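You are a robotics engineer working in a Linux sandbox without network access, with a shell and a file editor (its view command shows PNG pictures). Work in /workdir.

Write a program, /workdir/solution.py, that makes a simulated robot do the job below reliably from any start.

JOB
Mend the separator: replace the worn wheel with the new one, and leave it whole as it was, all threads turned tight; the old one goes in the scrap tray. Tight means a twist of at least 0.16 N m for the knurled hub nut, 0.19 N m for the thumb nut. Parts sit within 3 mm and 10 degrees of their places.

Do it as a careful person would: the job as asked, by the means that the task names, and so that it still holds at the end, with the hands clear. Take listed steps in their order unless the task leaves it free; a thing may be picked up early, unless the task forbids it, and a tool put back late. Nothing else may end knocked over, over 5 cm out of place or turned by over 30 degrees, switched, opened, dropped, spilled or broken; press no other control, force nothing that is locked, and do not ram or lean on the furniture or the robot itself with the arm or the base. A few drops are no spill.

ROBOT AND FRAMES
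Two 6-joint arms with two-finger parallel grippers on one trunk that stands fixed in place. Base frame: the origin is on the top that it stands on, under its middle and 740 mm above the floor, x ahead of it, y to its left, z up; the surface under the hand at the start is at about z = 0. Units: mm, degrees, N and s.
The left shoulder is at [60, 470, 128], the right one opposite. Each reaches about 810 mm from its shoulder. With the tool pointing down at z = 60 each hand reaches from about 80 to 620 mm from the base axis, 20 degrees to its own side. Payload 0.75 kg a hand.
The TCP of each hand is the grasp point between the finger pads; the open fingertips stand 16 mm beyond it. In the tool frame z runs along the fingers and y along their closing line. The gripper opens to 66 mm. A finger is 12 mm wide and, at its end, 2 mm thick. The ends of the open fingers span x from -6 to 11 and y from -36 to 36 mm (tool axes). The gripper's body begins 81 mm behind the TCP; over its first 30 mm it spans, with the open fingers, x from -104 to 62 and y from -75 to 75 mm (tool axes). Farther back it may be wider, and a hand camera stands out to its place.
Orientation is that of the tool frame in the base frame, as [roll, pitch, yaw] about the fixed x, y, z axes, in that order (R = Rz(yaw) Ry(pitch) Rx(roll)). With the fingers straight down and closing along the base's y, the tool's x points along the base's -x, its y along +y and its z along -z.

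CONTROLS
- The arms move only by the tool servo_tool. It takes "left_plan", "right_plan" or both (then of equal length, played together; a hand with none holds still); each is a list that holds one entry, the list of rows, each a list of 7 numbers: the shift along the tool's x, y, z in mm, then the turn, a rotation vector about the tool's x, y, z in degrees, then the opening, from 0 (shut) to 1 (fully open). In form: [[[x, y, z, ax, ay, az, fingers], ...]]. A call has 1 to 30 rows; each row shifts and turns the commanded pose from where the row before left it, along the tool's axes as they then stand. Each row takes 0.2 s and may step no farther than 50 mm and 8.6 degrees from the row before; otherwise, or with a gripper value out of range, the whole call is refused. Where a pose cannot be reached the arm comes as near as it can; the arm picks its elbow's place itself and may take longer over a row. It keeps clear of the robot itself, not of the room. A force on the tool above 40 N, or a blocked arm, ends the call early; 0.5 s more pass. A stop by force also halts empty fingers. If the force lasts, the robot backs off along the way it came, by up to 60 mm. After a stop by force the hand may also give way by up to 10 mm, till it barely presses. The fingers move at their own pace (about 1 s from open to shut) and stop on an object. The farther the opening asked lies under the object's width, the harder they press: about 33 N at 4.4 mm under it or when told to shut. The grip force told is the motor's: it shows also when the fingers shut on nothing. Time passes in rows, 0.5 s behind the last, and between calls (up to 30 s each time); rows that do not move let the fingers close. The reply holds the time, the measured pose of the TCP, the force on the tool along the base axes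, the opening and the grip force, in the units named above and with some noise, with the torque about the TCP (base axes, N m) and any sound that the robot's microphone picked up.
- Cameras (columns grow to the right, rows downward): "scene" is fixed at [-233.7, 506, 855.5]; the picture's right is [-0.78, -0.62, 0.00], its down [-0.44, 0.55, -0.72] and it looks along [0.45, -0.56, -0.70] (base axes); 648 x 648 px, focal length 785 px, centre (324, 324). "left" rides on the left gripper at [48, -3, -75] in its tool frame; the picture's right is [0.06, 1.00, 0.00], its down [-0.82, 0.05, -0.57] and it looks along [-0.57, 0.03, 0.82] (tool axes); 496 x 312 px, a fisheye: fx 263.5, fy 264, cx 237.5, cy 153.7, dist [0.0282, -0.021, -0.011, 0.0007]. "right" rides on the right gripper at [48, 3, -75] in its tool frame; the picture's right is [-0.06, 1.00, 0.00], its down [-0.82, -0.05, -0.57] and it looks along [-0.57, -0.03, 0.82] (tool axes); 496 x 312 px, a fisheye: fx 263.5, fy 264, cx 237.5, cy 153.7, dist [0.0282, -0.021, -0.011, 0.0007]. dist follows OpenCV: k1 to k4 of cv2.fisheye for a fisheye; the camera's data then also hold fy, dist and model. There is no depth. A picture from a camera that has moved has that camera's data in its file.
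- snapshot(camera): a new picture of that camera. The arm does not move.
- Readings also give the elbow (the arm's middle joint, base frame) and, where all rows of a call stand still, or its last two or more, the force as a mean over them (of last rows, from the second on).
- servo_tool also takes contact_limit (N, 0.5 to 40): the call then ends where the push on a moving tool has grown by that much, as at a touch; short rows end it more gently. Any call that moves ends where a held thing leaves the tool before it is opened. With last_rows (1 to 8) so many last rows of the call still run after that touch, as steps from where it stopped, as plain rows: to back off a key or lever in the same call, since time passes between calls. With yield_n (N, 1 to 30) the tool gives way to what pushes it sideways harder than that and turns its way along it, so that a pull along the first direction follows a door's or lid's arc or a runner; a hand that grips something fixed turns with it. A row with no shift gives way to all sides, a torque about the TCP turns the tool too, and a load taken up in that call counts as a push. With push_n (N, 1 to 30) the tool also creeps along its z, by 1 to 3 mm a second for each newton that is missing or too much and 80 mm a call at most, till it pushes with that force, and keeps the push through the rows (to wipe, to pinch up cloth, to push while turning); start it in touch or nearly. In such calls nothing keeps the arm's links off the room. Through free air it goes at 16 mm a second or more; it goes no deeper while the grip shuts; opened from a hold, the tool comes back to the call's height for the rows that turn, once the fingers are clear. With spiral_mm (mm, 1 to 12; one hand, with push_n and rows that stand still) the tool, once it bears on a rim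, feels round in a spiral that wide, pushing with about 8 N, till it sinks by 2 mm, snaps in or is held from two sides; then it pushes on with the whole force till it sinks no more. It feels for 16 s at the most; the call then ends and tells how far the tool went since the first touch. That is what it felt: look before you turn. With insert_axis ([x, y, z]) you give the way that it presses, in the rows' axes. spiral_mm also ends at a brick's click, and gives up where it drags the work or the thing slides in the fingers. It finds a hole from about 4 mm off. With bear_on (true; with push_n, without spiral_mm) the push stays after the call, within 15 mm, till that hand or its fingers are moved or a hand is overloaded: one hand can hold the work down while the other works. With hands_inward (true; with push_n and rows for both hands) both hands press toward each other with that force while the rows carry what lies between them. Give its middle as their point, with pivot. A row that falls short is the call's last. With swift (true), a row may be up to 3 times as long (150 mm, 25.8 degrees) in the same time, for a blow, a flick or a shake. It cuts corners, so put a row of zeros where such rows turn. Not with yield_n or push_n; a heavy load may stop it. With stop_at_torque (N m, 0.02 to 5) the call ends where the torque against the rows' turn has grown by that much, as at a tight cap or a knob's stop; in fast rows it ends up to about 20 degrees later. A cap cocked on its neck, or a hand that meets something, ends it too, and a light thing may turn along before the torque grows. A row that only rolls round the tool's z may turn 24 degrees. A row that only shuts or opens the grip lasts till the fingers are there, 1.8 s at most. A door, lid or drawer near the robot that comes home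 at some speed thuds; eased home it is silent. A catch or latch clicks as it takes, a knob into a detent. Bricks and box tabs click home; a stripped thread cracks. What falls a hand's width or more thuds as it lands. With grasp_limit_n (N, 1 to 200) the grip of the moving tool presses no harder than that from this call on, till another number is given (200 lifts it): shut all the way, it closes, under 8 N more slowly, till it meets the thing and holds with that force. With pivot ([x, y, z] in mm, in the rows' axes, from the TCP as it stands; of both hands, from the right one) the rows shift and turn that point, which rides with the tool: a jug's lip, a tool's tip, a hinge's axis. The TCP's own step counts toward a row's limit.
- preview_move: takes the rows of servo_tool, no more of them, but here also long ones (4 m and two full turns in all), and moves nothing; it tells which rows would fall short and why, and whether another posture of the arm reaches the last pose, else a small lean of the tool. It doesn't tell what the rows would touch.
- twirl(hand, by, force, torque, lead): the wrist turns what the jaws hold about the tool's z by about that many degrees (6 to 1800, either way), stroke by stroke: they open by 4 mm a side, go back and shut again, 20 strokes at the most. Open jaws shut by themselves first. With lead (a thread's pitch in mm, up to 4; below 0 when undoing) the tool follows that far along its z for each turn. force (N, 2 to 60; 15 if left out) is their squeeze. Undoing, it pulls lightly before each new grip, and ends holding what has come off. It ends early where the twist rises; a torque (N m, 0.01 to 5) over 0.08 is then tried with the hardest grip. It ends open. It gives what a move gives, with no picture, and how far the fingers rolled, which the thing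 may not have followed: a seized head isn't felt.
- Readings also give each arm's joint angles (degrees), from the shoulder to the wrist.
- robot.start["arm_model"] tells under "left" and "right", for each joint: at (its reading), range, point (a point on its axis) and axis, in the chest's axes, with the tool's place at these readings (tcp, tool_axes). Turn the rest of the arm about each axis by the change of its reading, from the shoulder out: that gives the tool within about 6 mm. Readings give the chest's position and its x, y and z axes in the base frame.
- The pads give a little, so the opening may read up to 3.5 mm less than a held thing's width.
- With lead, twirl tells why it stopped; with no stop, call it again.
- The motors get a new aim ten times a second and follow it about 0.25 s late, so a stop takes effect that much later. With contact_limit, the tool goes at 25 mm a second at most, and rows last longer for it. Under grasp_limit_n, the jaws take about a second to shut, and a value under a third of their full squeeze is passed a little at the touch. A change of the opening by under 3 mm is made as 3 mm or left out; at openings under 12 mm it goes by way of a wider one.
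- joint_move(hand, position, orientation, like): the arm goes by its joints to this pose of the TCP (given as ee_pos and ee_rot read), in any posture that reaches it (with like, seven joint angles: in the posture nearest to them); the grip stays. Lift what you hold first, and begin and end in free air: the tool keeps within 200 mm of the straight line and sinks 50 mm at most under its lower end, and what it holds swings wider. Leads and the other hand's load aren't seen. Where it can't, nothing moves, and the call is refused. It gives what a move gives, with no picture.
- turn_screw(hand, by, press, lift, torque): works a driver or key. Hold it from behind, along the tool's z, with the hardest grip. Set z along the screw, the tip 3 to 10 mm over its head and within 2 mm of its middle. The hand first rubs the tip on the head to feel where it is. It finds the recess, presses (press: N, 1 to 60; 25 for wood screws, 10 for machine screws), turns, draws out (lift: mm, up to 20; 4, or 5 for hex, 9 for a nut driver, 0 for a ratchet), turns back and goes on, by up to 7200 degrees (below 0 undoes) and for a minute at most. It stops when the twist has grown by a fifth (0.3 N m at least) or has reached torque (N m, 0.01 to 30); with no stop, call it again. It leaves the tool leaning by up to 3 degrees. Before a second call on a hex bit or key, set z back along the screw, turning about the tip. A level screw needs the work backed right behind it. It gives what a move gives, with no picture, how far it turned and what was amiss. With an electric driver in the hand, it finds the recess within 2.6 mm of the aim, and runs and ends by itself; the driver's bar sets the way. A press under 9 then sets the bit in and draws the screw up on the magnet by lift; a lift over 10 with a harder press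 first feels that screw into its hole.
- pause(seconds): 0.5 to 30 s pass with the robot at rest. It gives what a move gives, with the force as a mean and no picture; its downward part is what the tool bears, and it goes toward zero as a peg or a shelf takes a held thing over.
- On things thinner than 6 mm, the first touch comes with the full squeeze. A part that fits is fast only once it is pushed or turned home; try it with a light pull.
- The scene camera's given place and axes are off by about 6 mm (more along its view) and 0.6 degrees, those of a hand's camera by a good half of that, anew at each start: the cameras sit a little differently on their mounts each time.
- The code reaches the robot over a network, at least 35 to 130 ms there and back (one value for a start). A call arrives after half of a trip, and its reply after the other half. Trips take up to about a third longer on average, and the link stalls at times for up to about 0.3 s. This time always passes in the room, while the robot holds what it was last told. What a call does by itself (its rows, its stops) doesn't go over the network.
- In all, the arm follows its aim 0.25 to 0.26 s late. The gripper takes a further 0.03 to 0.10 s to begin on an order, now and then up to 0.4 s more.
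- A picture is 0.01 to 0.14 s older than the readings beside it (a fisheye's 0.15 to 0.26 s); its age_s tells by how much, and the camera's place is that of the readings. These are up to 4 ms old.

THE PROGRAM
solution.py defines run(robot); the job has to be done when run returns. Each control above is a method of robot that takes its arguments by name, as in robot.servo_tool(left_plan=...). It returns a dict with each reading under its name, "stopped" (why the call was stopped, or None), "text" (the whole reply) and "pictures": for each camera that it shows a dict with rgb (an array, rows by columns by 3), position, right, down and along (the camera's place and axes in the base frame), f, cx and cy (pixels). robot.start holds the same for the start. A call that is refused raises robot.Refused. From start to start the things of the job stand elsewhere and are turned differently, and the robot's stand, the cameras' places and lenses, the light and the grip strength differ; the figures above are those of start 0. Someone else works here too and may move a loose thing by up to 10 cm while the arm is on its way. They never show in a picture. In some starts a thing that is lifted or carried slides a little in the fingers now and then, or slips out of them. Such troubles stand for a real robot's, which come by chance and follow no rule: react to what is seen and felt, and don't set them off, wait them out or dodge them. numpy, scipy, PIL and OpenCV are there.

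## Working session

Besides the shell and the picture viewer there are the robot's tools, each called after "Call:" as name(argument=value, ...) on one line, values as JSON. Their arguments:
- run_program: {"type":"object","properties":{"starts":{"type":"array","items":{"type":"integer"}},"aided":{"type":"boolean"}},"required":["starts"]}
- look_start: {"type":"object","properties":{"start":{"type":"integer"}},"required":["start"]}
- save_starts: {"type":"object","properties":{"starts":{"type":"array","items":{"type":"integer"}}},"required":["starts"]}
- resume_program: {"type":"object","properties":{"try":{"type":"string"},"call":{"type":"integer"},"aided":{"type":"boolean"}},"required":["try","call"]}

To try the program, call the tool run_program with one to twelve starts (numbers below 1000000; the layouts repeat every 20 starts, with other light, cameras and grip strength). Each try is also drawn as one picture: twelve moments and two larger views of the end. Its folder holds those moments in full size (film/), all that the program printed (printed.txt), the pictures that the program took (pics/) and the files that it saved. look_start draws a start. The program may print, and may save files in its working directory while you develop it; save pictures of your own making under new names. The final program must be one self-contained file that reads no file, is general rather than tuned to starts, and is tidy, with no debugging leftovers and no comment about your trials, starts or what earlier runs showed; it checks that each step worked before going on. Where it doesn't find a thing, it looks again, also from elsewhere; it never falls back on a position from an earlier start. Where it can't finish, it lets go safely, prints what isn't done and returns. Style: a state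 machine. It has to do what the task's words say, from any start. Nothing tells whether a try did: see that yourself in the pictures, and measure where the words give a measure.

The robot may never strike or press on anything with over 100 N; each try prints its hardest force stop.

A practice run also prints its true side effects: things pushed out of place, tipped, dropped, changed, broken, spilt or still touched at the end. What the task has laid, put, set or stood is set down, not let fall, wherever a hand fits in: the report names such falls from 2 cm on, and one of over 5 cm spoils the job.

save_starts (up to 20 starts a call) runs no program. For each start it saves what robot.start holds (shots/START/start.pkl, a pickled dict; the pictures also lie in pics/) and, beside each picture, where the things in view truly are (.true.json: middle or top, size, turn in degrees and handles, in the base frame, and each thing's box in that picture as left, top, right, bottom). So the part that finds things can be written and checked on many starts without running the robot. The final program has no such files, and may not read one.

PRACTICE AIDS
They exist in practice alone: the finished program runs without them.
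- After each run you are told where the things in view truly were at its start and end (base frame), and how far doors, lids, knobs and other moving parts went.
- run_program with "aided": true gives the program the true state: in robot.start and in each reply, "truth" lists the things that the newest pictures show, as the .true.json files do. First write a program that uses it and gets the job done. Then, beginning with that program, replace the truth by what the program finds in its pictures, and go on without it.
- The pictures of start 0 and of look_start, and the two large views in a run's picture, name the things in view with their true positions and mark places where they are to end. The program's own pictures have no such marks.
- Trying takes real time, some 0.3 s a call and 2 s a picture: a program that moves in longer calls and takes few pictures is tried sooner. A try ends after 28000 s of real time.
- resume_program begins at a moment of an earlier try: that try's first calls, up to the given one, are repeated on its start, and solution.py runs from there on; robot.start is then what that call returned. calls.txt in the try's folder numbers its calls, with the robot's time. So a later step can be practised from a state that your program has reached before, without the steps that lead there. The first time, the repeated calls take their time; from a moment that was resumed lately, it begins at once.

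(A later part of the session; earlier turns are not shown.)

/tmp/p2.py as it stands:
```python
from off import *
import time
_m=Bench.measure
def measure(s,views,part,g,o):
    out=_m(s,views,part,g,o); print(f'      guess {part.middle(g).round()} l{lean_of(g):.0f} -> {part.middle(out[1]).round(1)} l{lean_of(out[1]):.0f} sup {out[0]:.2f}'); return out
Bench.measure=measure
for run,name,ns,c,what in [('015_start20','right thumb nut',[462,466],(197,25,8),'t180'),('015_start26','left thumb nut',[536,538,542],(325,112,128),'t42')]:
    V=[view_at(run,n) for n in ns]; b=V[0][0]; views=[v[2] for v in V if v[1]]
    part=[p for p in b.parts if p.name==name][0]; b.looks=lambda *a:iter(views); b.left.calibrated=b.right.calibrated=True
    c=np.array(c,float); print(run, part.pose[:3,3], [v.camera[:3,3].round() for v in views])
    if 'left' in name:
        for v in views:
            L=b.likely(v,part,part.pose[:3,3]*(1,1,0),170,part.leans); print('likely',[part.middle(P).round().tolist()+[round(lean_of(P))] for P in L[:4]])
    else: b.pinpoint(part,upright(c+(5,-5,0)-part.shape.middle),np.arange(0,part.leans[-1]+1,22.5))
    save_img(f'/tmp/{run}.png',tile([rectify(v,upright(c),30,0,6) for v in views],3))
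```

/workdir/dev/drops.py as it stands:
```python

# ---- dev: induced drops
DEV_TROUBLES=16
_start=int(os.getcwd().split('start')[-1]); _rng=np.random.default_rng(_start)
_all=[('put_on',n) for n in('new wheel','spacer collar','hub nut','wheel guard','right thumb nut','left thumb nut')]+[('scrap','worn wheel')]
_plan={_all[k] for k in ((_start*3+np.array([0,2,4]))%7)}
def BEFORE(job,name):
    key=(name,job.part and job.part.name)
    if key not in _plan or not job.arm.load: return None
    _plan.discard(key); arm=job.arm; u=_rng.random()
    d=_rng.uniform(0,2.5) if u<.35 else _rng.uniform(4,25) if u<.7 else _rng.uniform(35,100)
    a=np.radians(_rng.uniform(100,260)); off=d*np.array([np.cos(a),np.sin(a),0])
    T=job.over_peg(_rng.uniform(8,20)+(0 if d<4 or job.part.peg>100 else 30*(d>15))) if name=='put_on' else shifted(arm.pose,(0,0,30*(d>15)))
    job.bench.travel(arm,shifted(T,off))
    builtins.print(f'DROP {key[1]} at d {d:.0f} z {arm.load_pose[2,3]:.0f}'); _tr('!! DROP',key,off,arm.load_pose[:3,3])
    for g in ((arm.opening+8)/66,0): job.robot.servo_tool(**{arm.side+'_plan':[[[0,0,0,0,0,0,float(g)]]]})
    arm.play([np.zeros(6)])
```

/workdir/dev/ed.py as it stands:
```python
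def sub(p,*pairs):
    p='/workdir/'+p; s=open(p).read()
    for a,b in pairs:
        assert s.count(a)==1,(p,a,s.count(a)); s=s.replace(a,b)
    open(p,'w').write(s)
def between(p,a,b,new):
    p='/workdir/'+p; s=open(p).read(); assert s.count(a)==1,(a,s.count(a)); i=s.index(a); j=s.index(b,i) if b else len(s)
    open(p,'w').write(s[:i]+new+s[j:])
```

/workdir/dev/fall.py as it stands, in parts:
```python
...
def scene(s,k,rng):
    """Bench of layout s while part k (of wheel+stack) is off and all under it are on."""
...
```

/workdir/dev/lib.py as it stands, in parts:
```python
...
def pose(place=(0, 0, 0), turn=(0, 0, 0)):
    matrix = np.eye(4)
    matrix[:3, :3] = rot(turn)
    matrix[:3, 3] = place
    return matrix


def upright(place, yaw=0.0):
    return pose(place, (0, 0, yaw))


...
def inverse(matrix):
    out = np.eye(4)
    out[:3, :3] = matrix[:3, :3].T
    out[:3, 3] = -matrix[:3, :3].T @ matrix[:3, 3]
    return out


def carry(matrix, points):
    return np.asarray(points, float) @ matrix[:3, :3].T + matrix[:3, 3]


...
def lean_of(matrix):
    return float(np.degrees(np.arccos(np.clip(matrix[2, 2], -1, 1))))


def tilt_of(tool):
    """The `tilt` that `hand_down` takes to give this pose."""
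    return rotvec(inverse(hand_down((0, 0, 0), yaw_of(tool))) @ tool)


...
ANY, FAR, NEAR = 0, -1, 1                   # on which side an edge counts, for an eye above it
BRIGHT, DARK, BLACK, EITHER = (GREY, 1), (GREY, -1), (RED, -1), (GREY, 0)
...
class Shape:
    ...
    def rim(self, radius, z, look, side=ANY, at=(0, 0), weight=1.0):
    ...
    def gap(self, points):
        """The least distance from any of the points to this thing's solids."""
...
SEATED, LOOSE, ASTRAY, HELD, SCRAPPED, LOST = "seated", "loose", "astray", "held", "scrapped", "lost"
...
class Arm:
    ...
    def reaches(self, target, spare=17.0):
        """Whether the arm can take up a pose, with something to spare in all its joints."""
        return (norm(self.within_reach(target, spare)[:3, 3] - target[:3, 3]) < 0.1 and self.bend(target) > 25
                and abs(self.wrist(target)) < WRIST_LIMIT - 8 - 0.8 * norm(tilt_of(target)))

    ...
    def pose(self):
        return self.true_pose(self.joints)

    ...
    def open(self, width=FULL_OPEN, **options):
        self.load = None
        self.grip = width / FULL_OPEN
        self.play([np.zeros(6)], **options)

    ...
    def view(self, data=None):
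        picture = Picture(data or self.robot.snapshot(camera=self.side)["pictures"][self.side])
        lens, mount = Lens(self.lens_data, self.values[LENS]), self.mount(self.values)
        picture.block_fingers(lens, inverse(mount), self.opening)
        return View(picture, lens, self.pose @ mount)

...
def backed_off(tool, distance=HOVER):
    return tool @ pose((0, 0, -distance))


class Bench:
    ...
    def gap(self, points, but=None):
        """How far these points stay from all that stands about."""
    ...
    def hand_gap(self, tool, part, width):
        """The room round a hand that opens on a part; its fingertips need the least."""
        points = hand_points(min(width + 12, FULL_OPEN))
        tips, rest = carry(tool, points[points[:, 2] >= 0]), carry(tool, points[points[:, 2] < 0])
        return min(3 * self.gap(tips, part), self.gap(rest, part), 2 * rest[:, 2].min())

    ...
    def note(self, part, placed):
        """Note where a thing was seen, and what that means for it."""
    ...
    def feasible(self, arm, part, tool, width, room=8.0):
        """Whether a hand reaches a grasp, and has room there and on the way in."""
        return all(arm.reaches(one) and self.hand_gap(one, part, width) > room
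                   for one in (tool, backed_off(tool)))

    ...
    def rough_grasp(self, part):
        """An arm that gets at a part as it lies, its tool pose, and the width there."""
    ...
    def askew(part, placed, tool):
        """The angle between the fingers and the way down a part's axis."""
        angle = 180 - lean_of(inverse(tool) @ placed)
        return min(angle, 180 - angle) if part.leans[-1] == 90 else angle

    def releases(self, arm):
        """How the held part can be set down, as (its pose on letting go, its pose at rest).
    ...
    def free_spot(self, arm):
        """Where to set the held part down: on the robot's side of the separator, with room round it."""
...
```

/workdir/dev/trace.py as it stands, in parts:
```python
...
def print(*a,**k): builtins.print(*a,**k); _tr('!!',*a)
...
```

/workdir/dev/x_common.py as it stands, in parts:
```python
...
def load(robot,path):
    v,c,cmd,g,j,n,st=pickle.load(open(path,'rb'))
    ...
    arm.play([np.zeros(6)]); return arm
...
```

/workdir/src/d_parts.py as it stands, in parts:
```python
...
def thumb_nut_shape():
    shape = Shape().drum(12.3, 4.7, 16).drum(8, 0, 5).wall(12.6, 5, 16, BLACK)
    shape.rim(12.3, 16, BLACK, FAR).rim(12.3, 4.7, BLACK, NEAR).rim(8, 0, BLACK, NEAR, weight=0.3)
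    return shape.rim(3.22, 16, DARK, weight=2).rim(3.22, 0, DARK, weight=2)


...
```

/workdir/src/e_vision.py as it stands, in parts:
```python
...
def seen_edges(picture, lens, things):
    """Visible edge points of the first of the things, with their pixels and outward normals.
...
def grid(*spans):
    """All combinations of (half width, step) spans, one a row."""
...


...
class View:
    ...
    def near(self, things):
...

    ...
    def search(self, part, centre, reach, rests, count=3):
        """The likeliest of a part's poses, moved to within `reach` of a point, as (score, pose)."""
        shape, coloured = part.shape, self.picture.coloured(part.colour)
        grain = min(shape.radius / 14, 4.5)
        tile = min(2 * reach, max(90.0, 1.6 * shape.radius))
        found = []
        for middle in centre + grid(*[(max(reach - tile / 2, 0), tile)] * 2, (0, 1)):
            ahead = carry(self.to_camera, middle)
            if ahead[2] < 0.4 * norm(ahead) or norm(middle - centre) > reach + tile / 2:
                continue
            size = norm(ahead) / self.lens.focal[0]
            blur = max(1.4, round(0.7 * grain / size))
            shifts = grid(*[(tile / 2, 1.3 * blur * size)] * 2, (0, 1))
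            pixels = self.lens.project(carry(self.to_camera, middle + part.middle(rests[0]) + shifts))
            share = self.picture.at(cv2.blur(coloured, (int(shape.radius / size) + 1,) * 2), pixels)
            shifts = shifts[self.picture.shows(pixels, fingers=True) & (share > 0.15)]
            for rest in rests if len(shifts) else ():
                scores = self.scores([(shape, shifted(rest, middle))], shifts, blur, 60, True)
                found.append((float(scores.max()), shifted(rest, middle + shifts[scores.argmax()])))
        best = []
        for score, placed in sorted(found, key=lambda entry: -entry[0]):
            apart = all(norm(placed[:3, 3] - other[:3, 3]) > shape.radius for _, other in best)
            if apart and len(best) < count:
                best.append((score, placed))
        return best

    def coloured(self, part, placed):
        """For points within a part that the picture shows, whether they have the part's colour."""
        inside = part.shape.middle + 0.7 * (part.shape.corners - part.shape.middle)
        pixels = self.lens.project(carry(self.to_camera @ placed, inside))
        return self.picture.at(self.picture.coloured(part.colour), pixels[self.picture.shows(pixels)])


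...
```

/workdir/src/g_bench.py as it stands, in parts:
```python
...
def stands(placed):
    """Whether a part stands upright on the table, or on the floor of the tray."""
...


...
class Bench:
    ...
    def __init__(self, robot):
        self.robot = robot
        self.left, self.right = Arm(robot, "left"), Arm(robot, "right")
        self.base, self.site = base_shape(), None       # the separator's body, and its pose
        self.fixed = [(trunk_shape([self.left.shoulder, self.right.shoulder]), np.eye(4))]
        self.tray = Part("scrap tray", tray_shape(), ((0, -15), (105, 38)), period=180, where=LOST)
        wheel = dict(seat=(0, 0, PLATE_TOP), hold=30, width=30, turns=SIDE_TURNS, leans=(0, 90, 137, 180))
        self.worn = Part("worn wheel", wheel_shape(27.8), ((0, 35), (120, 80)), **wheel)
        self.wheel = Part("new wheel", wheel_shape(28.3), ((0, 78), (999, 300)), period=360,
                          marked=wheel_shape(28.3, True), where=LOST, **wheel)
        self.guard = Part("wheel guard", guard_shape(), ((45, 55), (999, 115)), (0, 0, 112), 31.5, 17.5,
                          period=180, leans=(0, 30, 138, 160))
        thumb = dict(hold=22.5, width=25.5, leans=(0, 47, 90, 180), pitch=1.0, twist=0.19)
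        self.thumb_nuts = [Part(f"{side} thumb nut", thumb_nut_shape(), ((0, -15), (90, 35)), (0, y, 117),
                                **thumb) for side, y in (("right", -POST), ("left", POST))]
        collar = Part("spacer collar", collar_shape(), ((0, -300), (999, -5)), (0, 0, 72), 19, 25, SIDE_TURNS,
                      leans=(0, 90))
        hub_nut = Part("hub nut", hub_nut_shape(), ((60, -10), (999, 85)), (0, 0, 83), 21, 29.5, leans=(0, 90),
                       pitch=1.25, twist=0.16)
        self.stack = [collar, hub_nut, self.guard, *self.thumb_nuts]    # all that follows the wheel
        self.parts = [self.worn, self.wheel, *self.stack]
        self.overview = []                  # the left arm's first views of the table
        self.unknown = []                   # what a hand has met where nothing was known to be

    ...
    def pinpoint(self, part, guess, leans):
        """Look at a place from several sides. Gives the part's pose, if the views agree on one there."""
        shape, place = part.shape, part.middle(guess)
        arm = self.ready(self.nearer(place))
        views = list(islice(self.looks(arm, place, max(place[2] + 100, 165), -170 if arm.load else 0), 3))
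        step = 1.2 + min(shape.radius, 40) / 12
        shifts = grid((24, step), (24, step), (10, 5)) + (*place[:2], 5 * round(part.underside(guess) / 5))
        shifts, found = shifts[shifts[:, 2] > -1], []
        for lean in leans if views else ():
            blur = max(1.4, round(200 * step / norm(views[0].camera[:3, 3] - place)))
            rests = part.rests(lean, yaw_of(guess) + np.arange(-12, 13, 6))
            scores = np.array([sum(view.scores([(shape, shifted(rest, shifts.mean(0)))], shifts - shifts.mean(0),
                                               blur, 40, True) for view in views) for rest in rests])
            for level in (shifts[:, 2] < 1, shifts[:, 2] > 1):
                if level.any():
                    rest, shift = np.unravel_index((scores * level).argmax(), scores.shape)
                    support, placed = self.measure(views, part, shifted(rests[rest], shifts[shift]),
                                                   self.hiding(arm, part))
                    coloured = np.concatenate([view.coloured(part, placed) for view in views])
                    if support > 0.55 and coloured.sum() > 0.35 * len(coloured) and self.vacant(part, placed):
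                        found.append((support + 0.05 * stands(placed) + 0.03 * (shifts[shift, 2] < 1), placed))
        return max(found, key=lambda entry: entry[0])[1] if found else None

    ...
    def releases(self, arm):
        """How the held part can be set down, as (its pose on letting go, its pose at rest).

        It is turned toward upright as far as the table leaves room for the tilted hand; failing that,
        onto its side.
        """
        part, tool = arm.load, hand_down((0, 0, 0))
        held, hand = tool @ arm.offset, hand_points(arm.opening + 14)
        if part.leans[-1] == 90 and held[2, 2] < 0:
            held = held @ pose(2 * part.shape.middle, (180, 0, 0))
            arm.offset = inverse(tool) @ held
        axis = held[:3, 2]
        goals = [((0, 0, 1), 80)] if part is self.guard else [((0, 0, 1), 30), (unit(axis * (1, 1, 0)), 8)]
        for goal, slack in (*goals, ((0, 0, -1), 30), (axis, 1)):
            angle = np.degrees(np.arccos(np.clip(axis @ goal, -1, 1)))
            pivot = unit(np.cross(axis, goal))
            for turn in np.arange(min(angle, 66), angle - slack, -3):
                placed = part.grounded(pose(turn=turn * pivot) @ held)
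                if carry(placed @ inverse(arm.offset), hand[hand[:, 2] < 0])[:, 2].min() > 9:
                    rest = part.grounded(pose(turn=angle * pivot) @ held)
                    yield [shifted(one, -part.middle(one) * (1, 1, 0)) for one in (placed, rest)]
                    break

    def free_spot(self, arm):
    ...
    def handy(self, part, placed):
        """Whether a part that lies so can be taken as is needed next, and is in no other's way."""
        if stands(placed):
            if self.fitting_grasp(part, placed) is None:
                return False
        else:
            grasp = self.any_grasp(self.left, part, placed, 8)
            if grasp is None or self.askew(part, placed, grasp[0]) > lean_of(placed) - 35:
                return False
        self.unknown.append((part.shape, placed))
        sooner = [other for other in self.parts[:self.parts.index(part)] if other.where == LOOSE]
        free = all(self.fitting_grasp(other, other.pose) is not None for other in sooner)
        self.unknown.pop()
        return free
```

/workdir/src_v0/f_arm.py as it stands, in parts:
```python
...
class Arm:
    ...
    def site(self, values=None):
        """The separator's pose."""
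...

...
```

```bash
cd /workdir && python3 - <<'E'
import sys; sys.path.insert(0,'dev')
from ed import *
sub('src/e_vision.py',("""        tile = min(2 * reach, max(90.0, 1.6 * shape.radius))
        found = []
        for middle in centre + grid(*[(max(reach - tile / 2, 0), tile)] * 2, (0, 1)):
""","""        side = np.ceil(reach / max(90.0, 1.6 * shape.radius) - 0.5)
        tile, found = reach / (side + 0.5), []
        for middle in centre + grid(*[(side * tile, tile)] * 2, (0, 1)):
"""),
("""    def coloured(self, part, placed):
""","""    def evidence(self, part, placed):
        \"\"\"The weight of all the edges that a part would show in this pose.\"\"\"
        return seen_edges(self.picture, self.lens, self.near([(part.shape, placed)]))[0][:, 12].sum()

    def coloured(self, part, placed):
"""))
sub('src/d_parts.py',(".rim(8, 0, BLACK, NEAR, weight=0.3)",".rim(8, 0, EITHER)"))
sub('src/g_bench.py',("((0, -15), (90, 35))","((0, -15), (100, 35))"),
("""                        found.append((support + 0.05 * stands(placed) + 0.03 * (shifts[shift, 2] < 1), placed))
""","""                        evidence = sum(view.evidence(part, placed) for view in views)
                        found.append((evidence * (support - 0.5 + 0.03 * (shifts[shift, 2] < 1)), placed))
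"""))
E
python3 dev/build.py lib; dev/py dev/pin_test.py; dev/py /tmp/p2.py | grep -v "sup 0.[0-5]"
```

```text
015_start23 worn wheel [238, 240] t11 [214.7  71.4  11. ] likely [[217.0, 73.0, 12.0, 0]] 4.4s
     pin (array([214.4,  72.5,  16.1]), 12) 4.9s
015_start23 worn wheel [256, 258] t11 [214.7  71.4  11. ] likely [[218.0, 74.0, 11.0, 0]] 3.7s
     pin (array([213.3,  72.2,  17.9]), 13) 4.1s
015_start27 worn wheel [227, 229] t180 [300. 108.  60.] likely [[301.0, 109.0, 58.0, 174], [301.0, 108.0, 60.0, 175], [301.0, 108.0, 67.0, 6], [303.0, 110.0, 61.0, 154]] 8.9s
     pin (array([302. , 108.5,  57.6]), 173) 4.9s
015_start25 new wheel [274, 276] t138 [250.  90.  70.] likely [[250.0, 86.0, 68.0, 138], [249.0, 86.0, 72.0, 138]] 5.2s
     pin (array([249.4,  86. ,  69.8]), 138) 4.0s
015_start26 left thumb nut [536, 538, 542] t42 [325. 112. 128.] likely [[327.0, 122.0, 127.0, 43], [326.0, 122.0, 128.0, 38], [319.0, 126.0, 128.0, 21], [314.0, 145.0, 63.0, 85]] 15.8s
     pin (array([326.9, 122. , 127.3]), 43) 12.1s
015_start21 hub nut [418, 420] FALSE [372.  63.  70.] likely [[367.0, 66.0, 75.0, 96], [405.0, 123.0, 68.0, 5]] 27.4s
     pin None 4.1s
015_start21 new wheel [243, 245] t180 [216.  51.  11.] likely [[215.0, 52.0, 11.0, 175], [218.0, 54.0, 17.0, 137], [217.0, 53.0, 12.0, 0]] 2.7s
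     pin (array([215.7,  51.4,  10.7]), 178) 5.5s
015_start20 spacer collar [300, 302] t90 [184.  58.  12.] likely [[186.0, 60.0, 12.0, 84]] 1.3s
     pin (array([187. ,  59.4,  11.4]), 89) 4.3s
015_start26 spacer collar [289, 291] t90 [322. 222.  12.] likely [[320.0, 224.0, 12.0, 92], [320.0, 224.0, 12.0, 88], [320.0, 224.0, 5.0, 0]] 0.5s
     pin (array([319.7, 223.6,  12.2]), 92) 2.2s
015_start20 right thumb nut [462, 466] t180 [197.  25.   8.] likely [[199.0, 26.0, 7.0, 0], [200.0, 26.0, 8.0, 177], [197.0, 26.0, 10.0, 35], [198.0, 27.0, 10.0, 38]] 15.5s
     pin (array([200.2,  26.3,   7.6]), 177) 5.2s
014_start3 hub nut [271, 273] t0 [284. 202.   8.] likely [[286.0, 198.0, 7.0, 0], [290.0, 76.0, 73.0, 34]] 11.1s
     pin (array([286.3, 197.7,   6.9]), 0) 2.7s
014_start4 hub nut [215, 217] t0 [208. -22.   8.] likely [[207.0, -22.0, 7.0, 0], [325.0, 22.0, 75.0, 84], [324.0, 25.0, 75.0, 90], [340.0, 27.0, 76.0, 93]] 13.8s
     pin (array([207.3, -21.8,   6.8]), 0) 3.0s
015_start28 new wheel [282, 284] t180 [144. -68.  11.] likely [[146.0, -71.0, 11.0, 176], [148.0, -72.0, 17.0, 146]] 2.7s
     pin (array([146.4, -71.2,  11.1]), 175) 2.5s
014_start12 new wheel [271, 273] t0 [220. 102.  11.] likely [[221.0, 107.0, 9.0, 0], [221.0, 107.0, 10.0, 178], [220.0, 104.0, 18.0, 149]] 2.8s
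     pin (array([221.5, 106.8,   7.9]), 0) 6.6s
015_start20 [203.48  23.67 142.53] [array([126.,  26., 238.]), array([126.,  28., 287.])]
      guess [200.  27.   8.] l0 -> [199.6  26.2   6.5] l0 sup 0.99
      guess [198.  27.  13.] l0 -> [198.5  26.3  10.8] l0 sup 0.90
      guess [198.  24.  10.] l23 -> [197.8  25.3   7.3] l0 sup 0.91
      guess [195.  27.  15.] l23 -> [198.7  26.4   4.5] l0 sup 0.99
      guess [202.  22.  11.] l45 -> [198.8  25.9   9.7] l9 sup 0.85
      guess [200.  22.  21.] l45 -> [196.2  23.4  20. ] l26 sup 0.60
      guess [195.  27.  19.] l112 -> [197.   26.4  10.4] l123 sup 0.63
      guess [202.  27.  12.] l158 -> [199.3  26.3  10.3] l176 sup 0.97
      guess [200.  27.  17.] l158 -> [199.4  26.3  10.3] l176 sup 0.97
      guess [200.  27.   8.] l180 -> [200.2  26.3   7.6] l177 sup 1.00
      guess [198.  27.  18.] l180 -> [199.3  26.3  10.4] l176 sup 0.98
015_start26 [333.11 119.72 138.07] [array([259., 117., 293.]), array([331., 194., 293.]), array([241., 102., 298.])]
      guess [327. 122. 128.] l47 -> [327.1 122.1 126.6] l43 sup 0.90
      guess [325. 122. 128.] l25 -> [326.2 121.9 128.1] l38 sup 0.87
likely [[327.0, 122.0, 127.0, 43], [326.0, 122.0, 128.0, 38], [319.0, 126.0, 128.0, 21], [314.0, 145.0, 63.0, 85]]
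      guess [328. 122. 128.] l47 -> [327.5 122.  128.6] l44 sup 0.99
      guess [327. 123. 128.] l25 -> [327.4 121.8 128.1] l43 sup 0.99
likely [[328.0, 122.0, 129.0, 44], [327.0, 122.0, 128.0, 43], [326.0, 122.0, 126.0, 7], [340.0, 155.0, 12.0, 90]]
      guess [290.  85.  12.] l90 -> [290.7  88.   12.3] l98 sup 0.71
      guess [323. 123. 125.] l0 -> [325.3 122.9 125. ] l19 sup 0.63
      guess [327. 122. 128.] l47 -> [326.4 121.8 128.3] l42 sup 0.95
      guess [324. 121. 128.] l25 -> [325.8 121.7 128.8] l38 sup 0.96
likely [[326.0, 122.0, 128.0, 42], [326.0, 122.0, 129.0, 38], [291.0, 88.0, 12.0, 98], [325.0, 123.0, 125.0, 19]]
```

```bash
cd /workdir && cat > /tmp/r1.py <<'E'
from fall import *
F=pickle.load(open('/workdir/dev/falls.pkl','rb')); s,k,P=F[132]; b,p=scene(s,k,None); b.note(p,P)
for it in range(3):
    arm,tool,width=b.rough_grasp(p); arm.load=p; arm.offset=inverse(tool)@p.pose; p.where=HELD; arm.opening=arm.span=width-2
    print(arm.side,tool[:3,3].round(),'tilt',tilt_of(tool).round(),'askew',b.askew(p,p.pose,tool))
    centre=b.site[:3,3]; spots = centre + grid((280, 20), (280, 20), (0, 1)); spots = spots[(spots[:, 0] > 50) & (spots[:, 0] < centre[0] + 20)]
    spots = [spot for spot in spots if b.gap(spot + np.array([(0, 0, 5), (0, 0, 20)])) > 40]
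    for rel,rest in b.releases(arm):
        T=rel@inverse(arm.offset); C=Counter()
        for spot,yaw in product(spots,range(0,-360,-45)):
            t=upright(spot,yaw)@T; r=upright(spot,yaw)@rest
            g=b.gap(carry(r,p.shape.corners))>12; re=arm.reaches(t) and arm.reaches(backed_off(t)); fe=g and re and b.feasible(arm,p,t,arm.span,4.8)
            C[(g,re,fe)]+=1
        print('   release lean',round(lean_of(rel)),'rest',round(lean_of(rest)),'hand tilt',tilt_of(T).round(),'own gap',b.hand_gap(upright((100,-600,0))@T,p,arm.span),len(spots),dict(C))
    pl,rest=b.free_spot(arm); arm.load=None; b.note(p,rest); print('   ->',rest[:3,3].round(),round(lean_of(rest)))
E
dev/py /tmp/r1.py
```

```text
right [203. -92.  24.] tilt [-0. 45. -0.] askew 134.99999801994443
   release lean 90 rest 90 hand tilt [  0. -45.   0.] own gap 0.0 88 {(True, np.True_, True): 180, (True, np.False_, np.False_): 447, (True, np.True_, False): 75, (False, np.False_, False): 2}
   release lean 177 rest 180 hand tilt [-0. 42.  0.] own gap 0.0 88 {(True, np.True_, True): 186, (True, np.False_, np.False_): 289, (True, np.True_, False): 229}
   release lean 135 rest 135 hand tilt [0. 0. 0.] own gap 0.0 88 {(True, np.False_, np.False_): 151, (True, np.True_, True): 436, (True, np.True_, False): 114, (False, np.False_, False): 1, (False, np.True_, False): 2}
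   -> [ 82. -88.  28.] 90
left [ 97. -73.  41.] tilt [ -0. -27.   0.] askew 62.99999999999099
   release lean 18 rest 0 hand tilt [-0. 45.  0.] own gap 13.444387886185282 88 {(True, np.False_, np.False_): 649, (True, np.True_, False): 55}
   release lean 90 rest 90 hand tilt [  0. -27.  -0.] own gap 0.0 88 {(True, np.False_, np.False_): 457, (True, np.True_, True): 128, (True, np.True_, False): 117, (False, np.False_, False): 2}
   release lean 63 rest 63 hand tilt [0. 0. 0.] own gap 0.0 88 {(True, np.False_, np.False_): 545, (True, np.True_, False): 77, (True, np.True_, True): 82}
   -> [201. -80.  28.] 90
left [179. -80.  40.] tilt [ -0. -36.   0.] askew 54.00000000048357
   release lean 9 rest 0 hand tilt [-0. 45.  0.] own gap 14.13503747351217 88 {(True, np.False_, np.False_): 649, (True, np.True_, False): 55}
   release lean 90 rest 90 hand tilt [  0. -36.   0.] own gap 0.0 88 {(True, np.False_, np.False_): 462, (True, np.True_, True): 116, (True, np.True_, False): 124, (False, np.False_, False): 2}
   release lean 54 rest 54 hand tilt [-0.  0.  0.] own gap 0.0 88 {(True, np.False_, np.False_): 544, (True, np.True_, False): 75, (True, np.True_, True): 82, (False, np.False_, False): 1, (False, np.True_, False): 2}
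   -> [201. -80.  28.] 90
```

```bash
cd /workdir && python3 - <<'E'
import sys; sys.path.insert(0,'dev')
from ed import *
sub('src/g_bench.py',("np.arange(min(angle, 66), angle - slack, -3):","np.arange(min(angle, 66), max(angle - slack, -1), -4):"),
("""for one in (placed, rest)]
                    break
""","""for one in (placed, rest)]
"""))
E
python3 dev/build.py lib; (timeout 550 dev/py dev/fall_test.py 0 3 0 > /tmp/fall0.txt 2>&1 &);  timeout 550 dev/py dev/fall_test.py 1 3 > /tmp/fall1.txt 2>&1; cat /tmp/fall0.txt /tmp/fall1.txt
```

```text
0 330 new wheel [36. 28. 62.] lean 176  l27/55>180>180 l36/55>180>180 l36/55>180>180 l36/55>180>180 l36/55>180>180 endless 12s
228 230 new wheel [-19. -26.  66.] lean 156  l48/55>180>180 r45/55>90>90 l46/30>12>0 r0/30>0>0 21s
('ew wheel', 'FAIL') 1
('ew wheel', 'ok0') 9
('ew wheel', 'ok1') 27
('ew wheel', 'ok2') 19
('ew wheel', 'ok3') 3
('ew wheel', 'ok4') 1
10 330 right thumb nut [-282.  -20.   12.] lean 90  no hand gets at the right thumb nut 3s
100 330 right thumb nut [-60. -28.   8.] lean 180  no hand gets at the right thumb nut 12s
199 230 spacer collar [-33.  38.  62.] lean 90  l9/11>90>90 l0/11>90>90 l0/11>90>90 l0/11>90>90 l0/11>90>90 l0/11>90>90 endless 10s
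295 280 spacer collar [-62.  33.  12.] lean 90  no hand gets at the spacer collar 4s
('humb nut', 'FAIL') 2
('humb nut', 'ok0') 1
('humb nut', 'ok1') 31
('humb nut', 'ok2') 22
('humb nut', 'ok3') 3
('r collar', 'FAIL') 2
('r collar', 'ok0') 4
('r collar', 'ok1') 52
('r collar', 'ok2') 1
```

```bash
cd /workdir && python3 - <<'E'
import sys; sys.path.insert(0,'dev')
from ed import *
sub('src/g_bench.py',("max(angle - slack, -1), -4):","max(angle - slack, -1), -3):"),
("> lean_of(placed) - 35:","> min(lean_of(placed) - 35, 138):"))
E
python3 dev/build.py lib; (timeout 550 dev/py dev/fall_test.py 0 3 0 > /tmp/fall0.txt 2>&1 &);  timeout 550 dev/py dev/fall_test.py 2 3 > /tmp/fall1.txt 2>&1; cat /tmp/fall0.txt /tmp/fall1.txt; python3 dev/build.py dev/drops.py dev/trace.py
```

```text
('ew wheel', 'ok0') 9
('ew wheel', 'ok1') 27
('ew wheel', 'ok2') 20
('ew wheel', 'ok3') 4
26 330 hub nut [-24.  88.   8.] lean 0  no hand gets at the hub nut 8s
155 330 left thumb nut [59. 53. 11.] lean 40  no hand gets at the left thumb nut 3s
224 330 hub nut [ 81. 118.  14.] lean 90  no hand gets at the hub nut 2s
245 330 left thumb nut [  8. 143.   8.] lean 180  l27/26>180>180 l45/26>93>90 l18/16>90>90 l36/26>6>0 7s
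251 330 left thumb nut [-28.  29.  62.] lean 90  no hand gets at the left thumb nut 4s
293 330 left thumb nut [-21.  49.  63.] lean 145  l45/26>180>180 l45/26>93>90 l18/16>90>90 l36/26>6>0 8s
('hub nut', 'FAIL') 2
('hub nut', 'ok0') 6
('hub nut', 'ok1') 35
('hub nut', 'ok2') 11
('humb nut', 'FAIL') 2
('humb nut', 'ok0') 1
('humb nut', 'ok1') 27
('humb nut', 'ok2') 12
('humb nut', 'ok3') 14
('humb nut', 'ok4') 2
```

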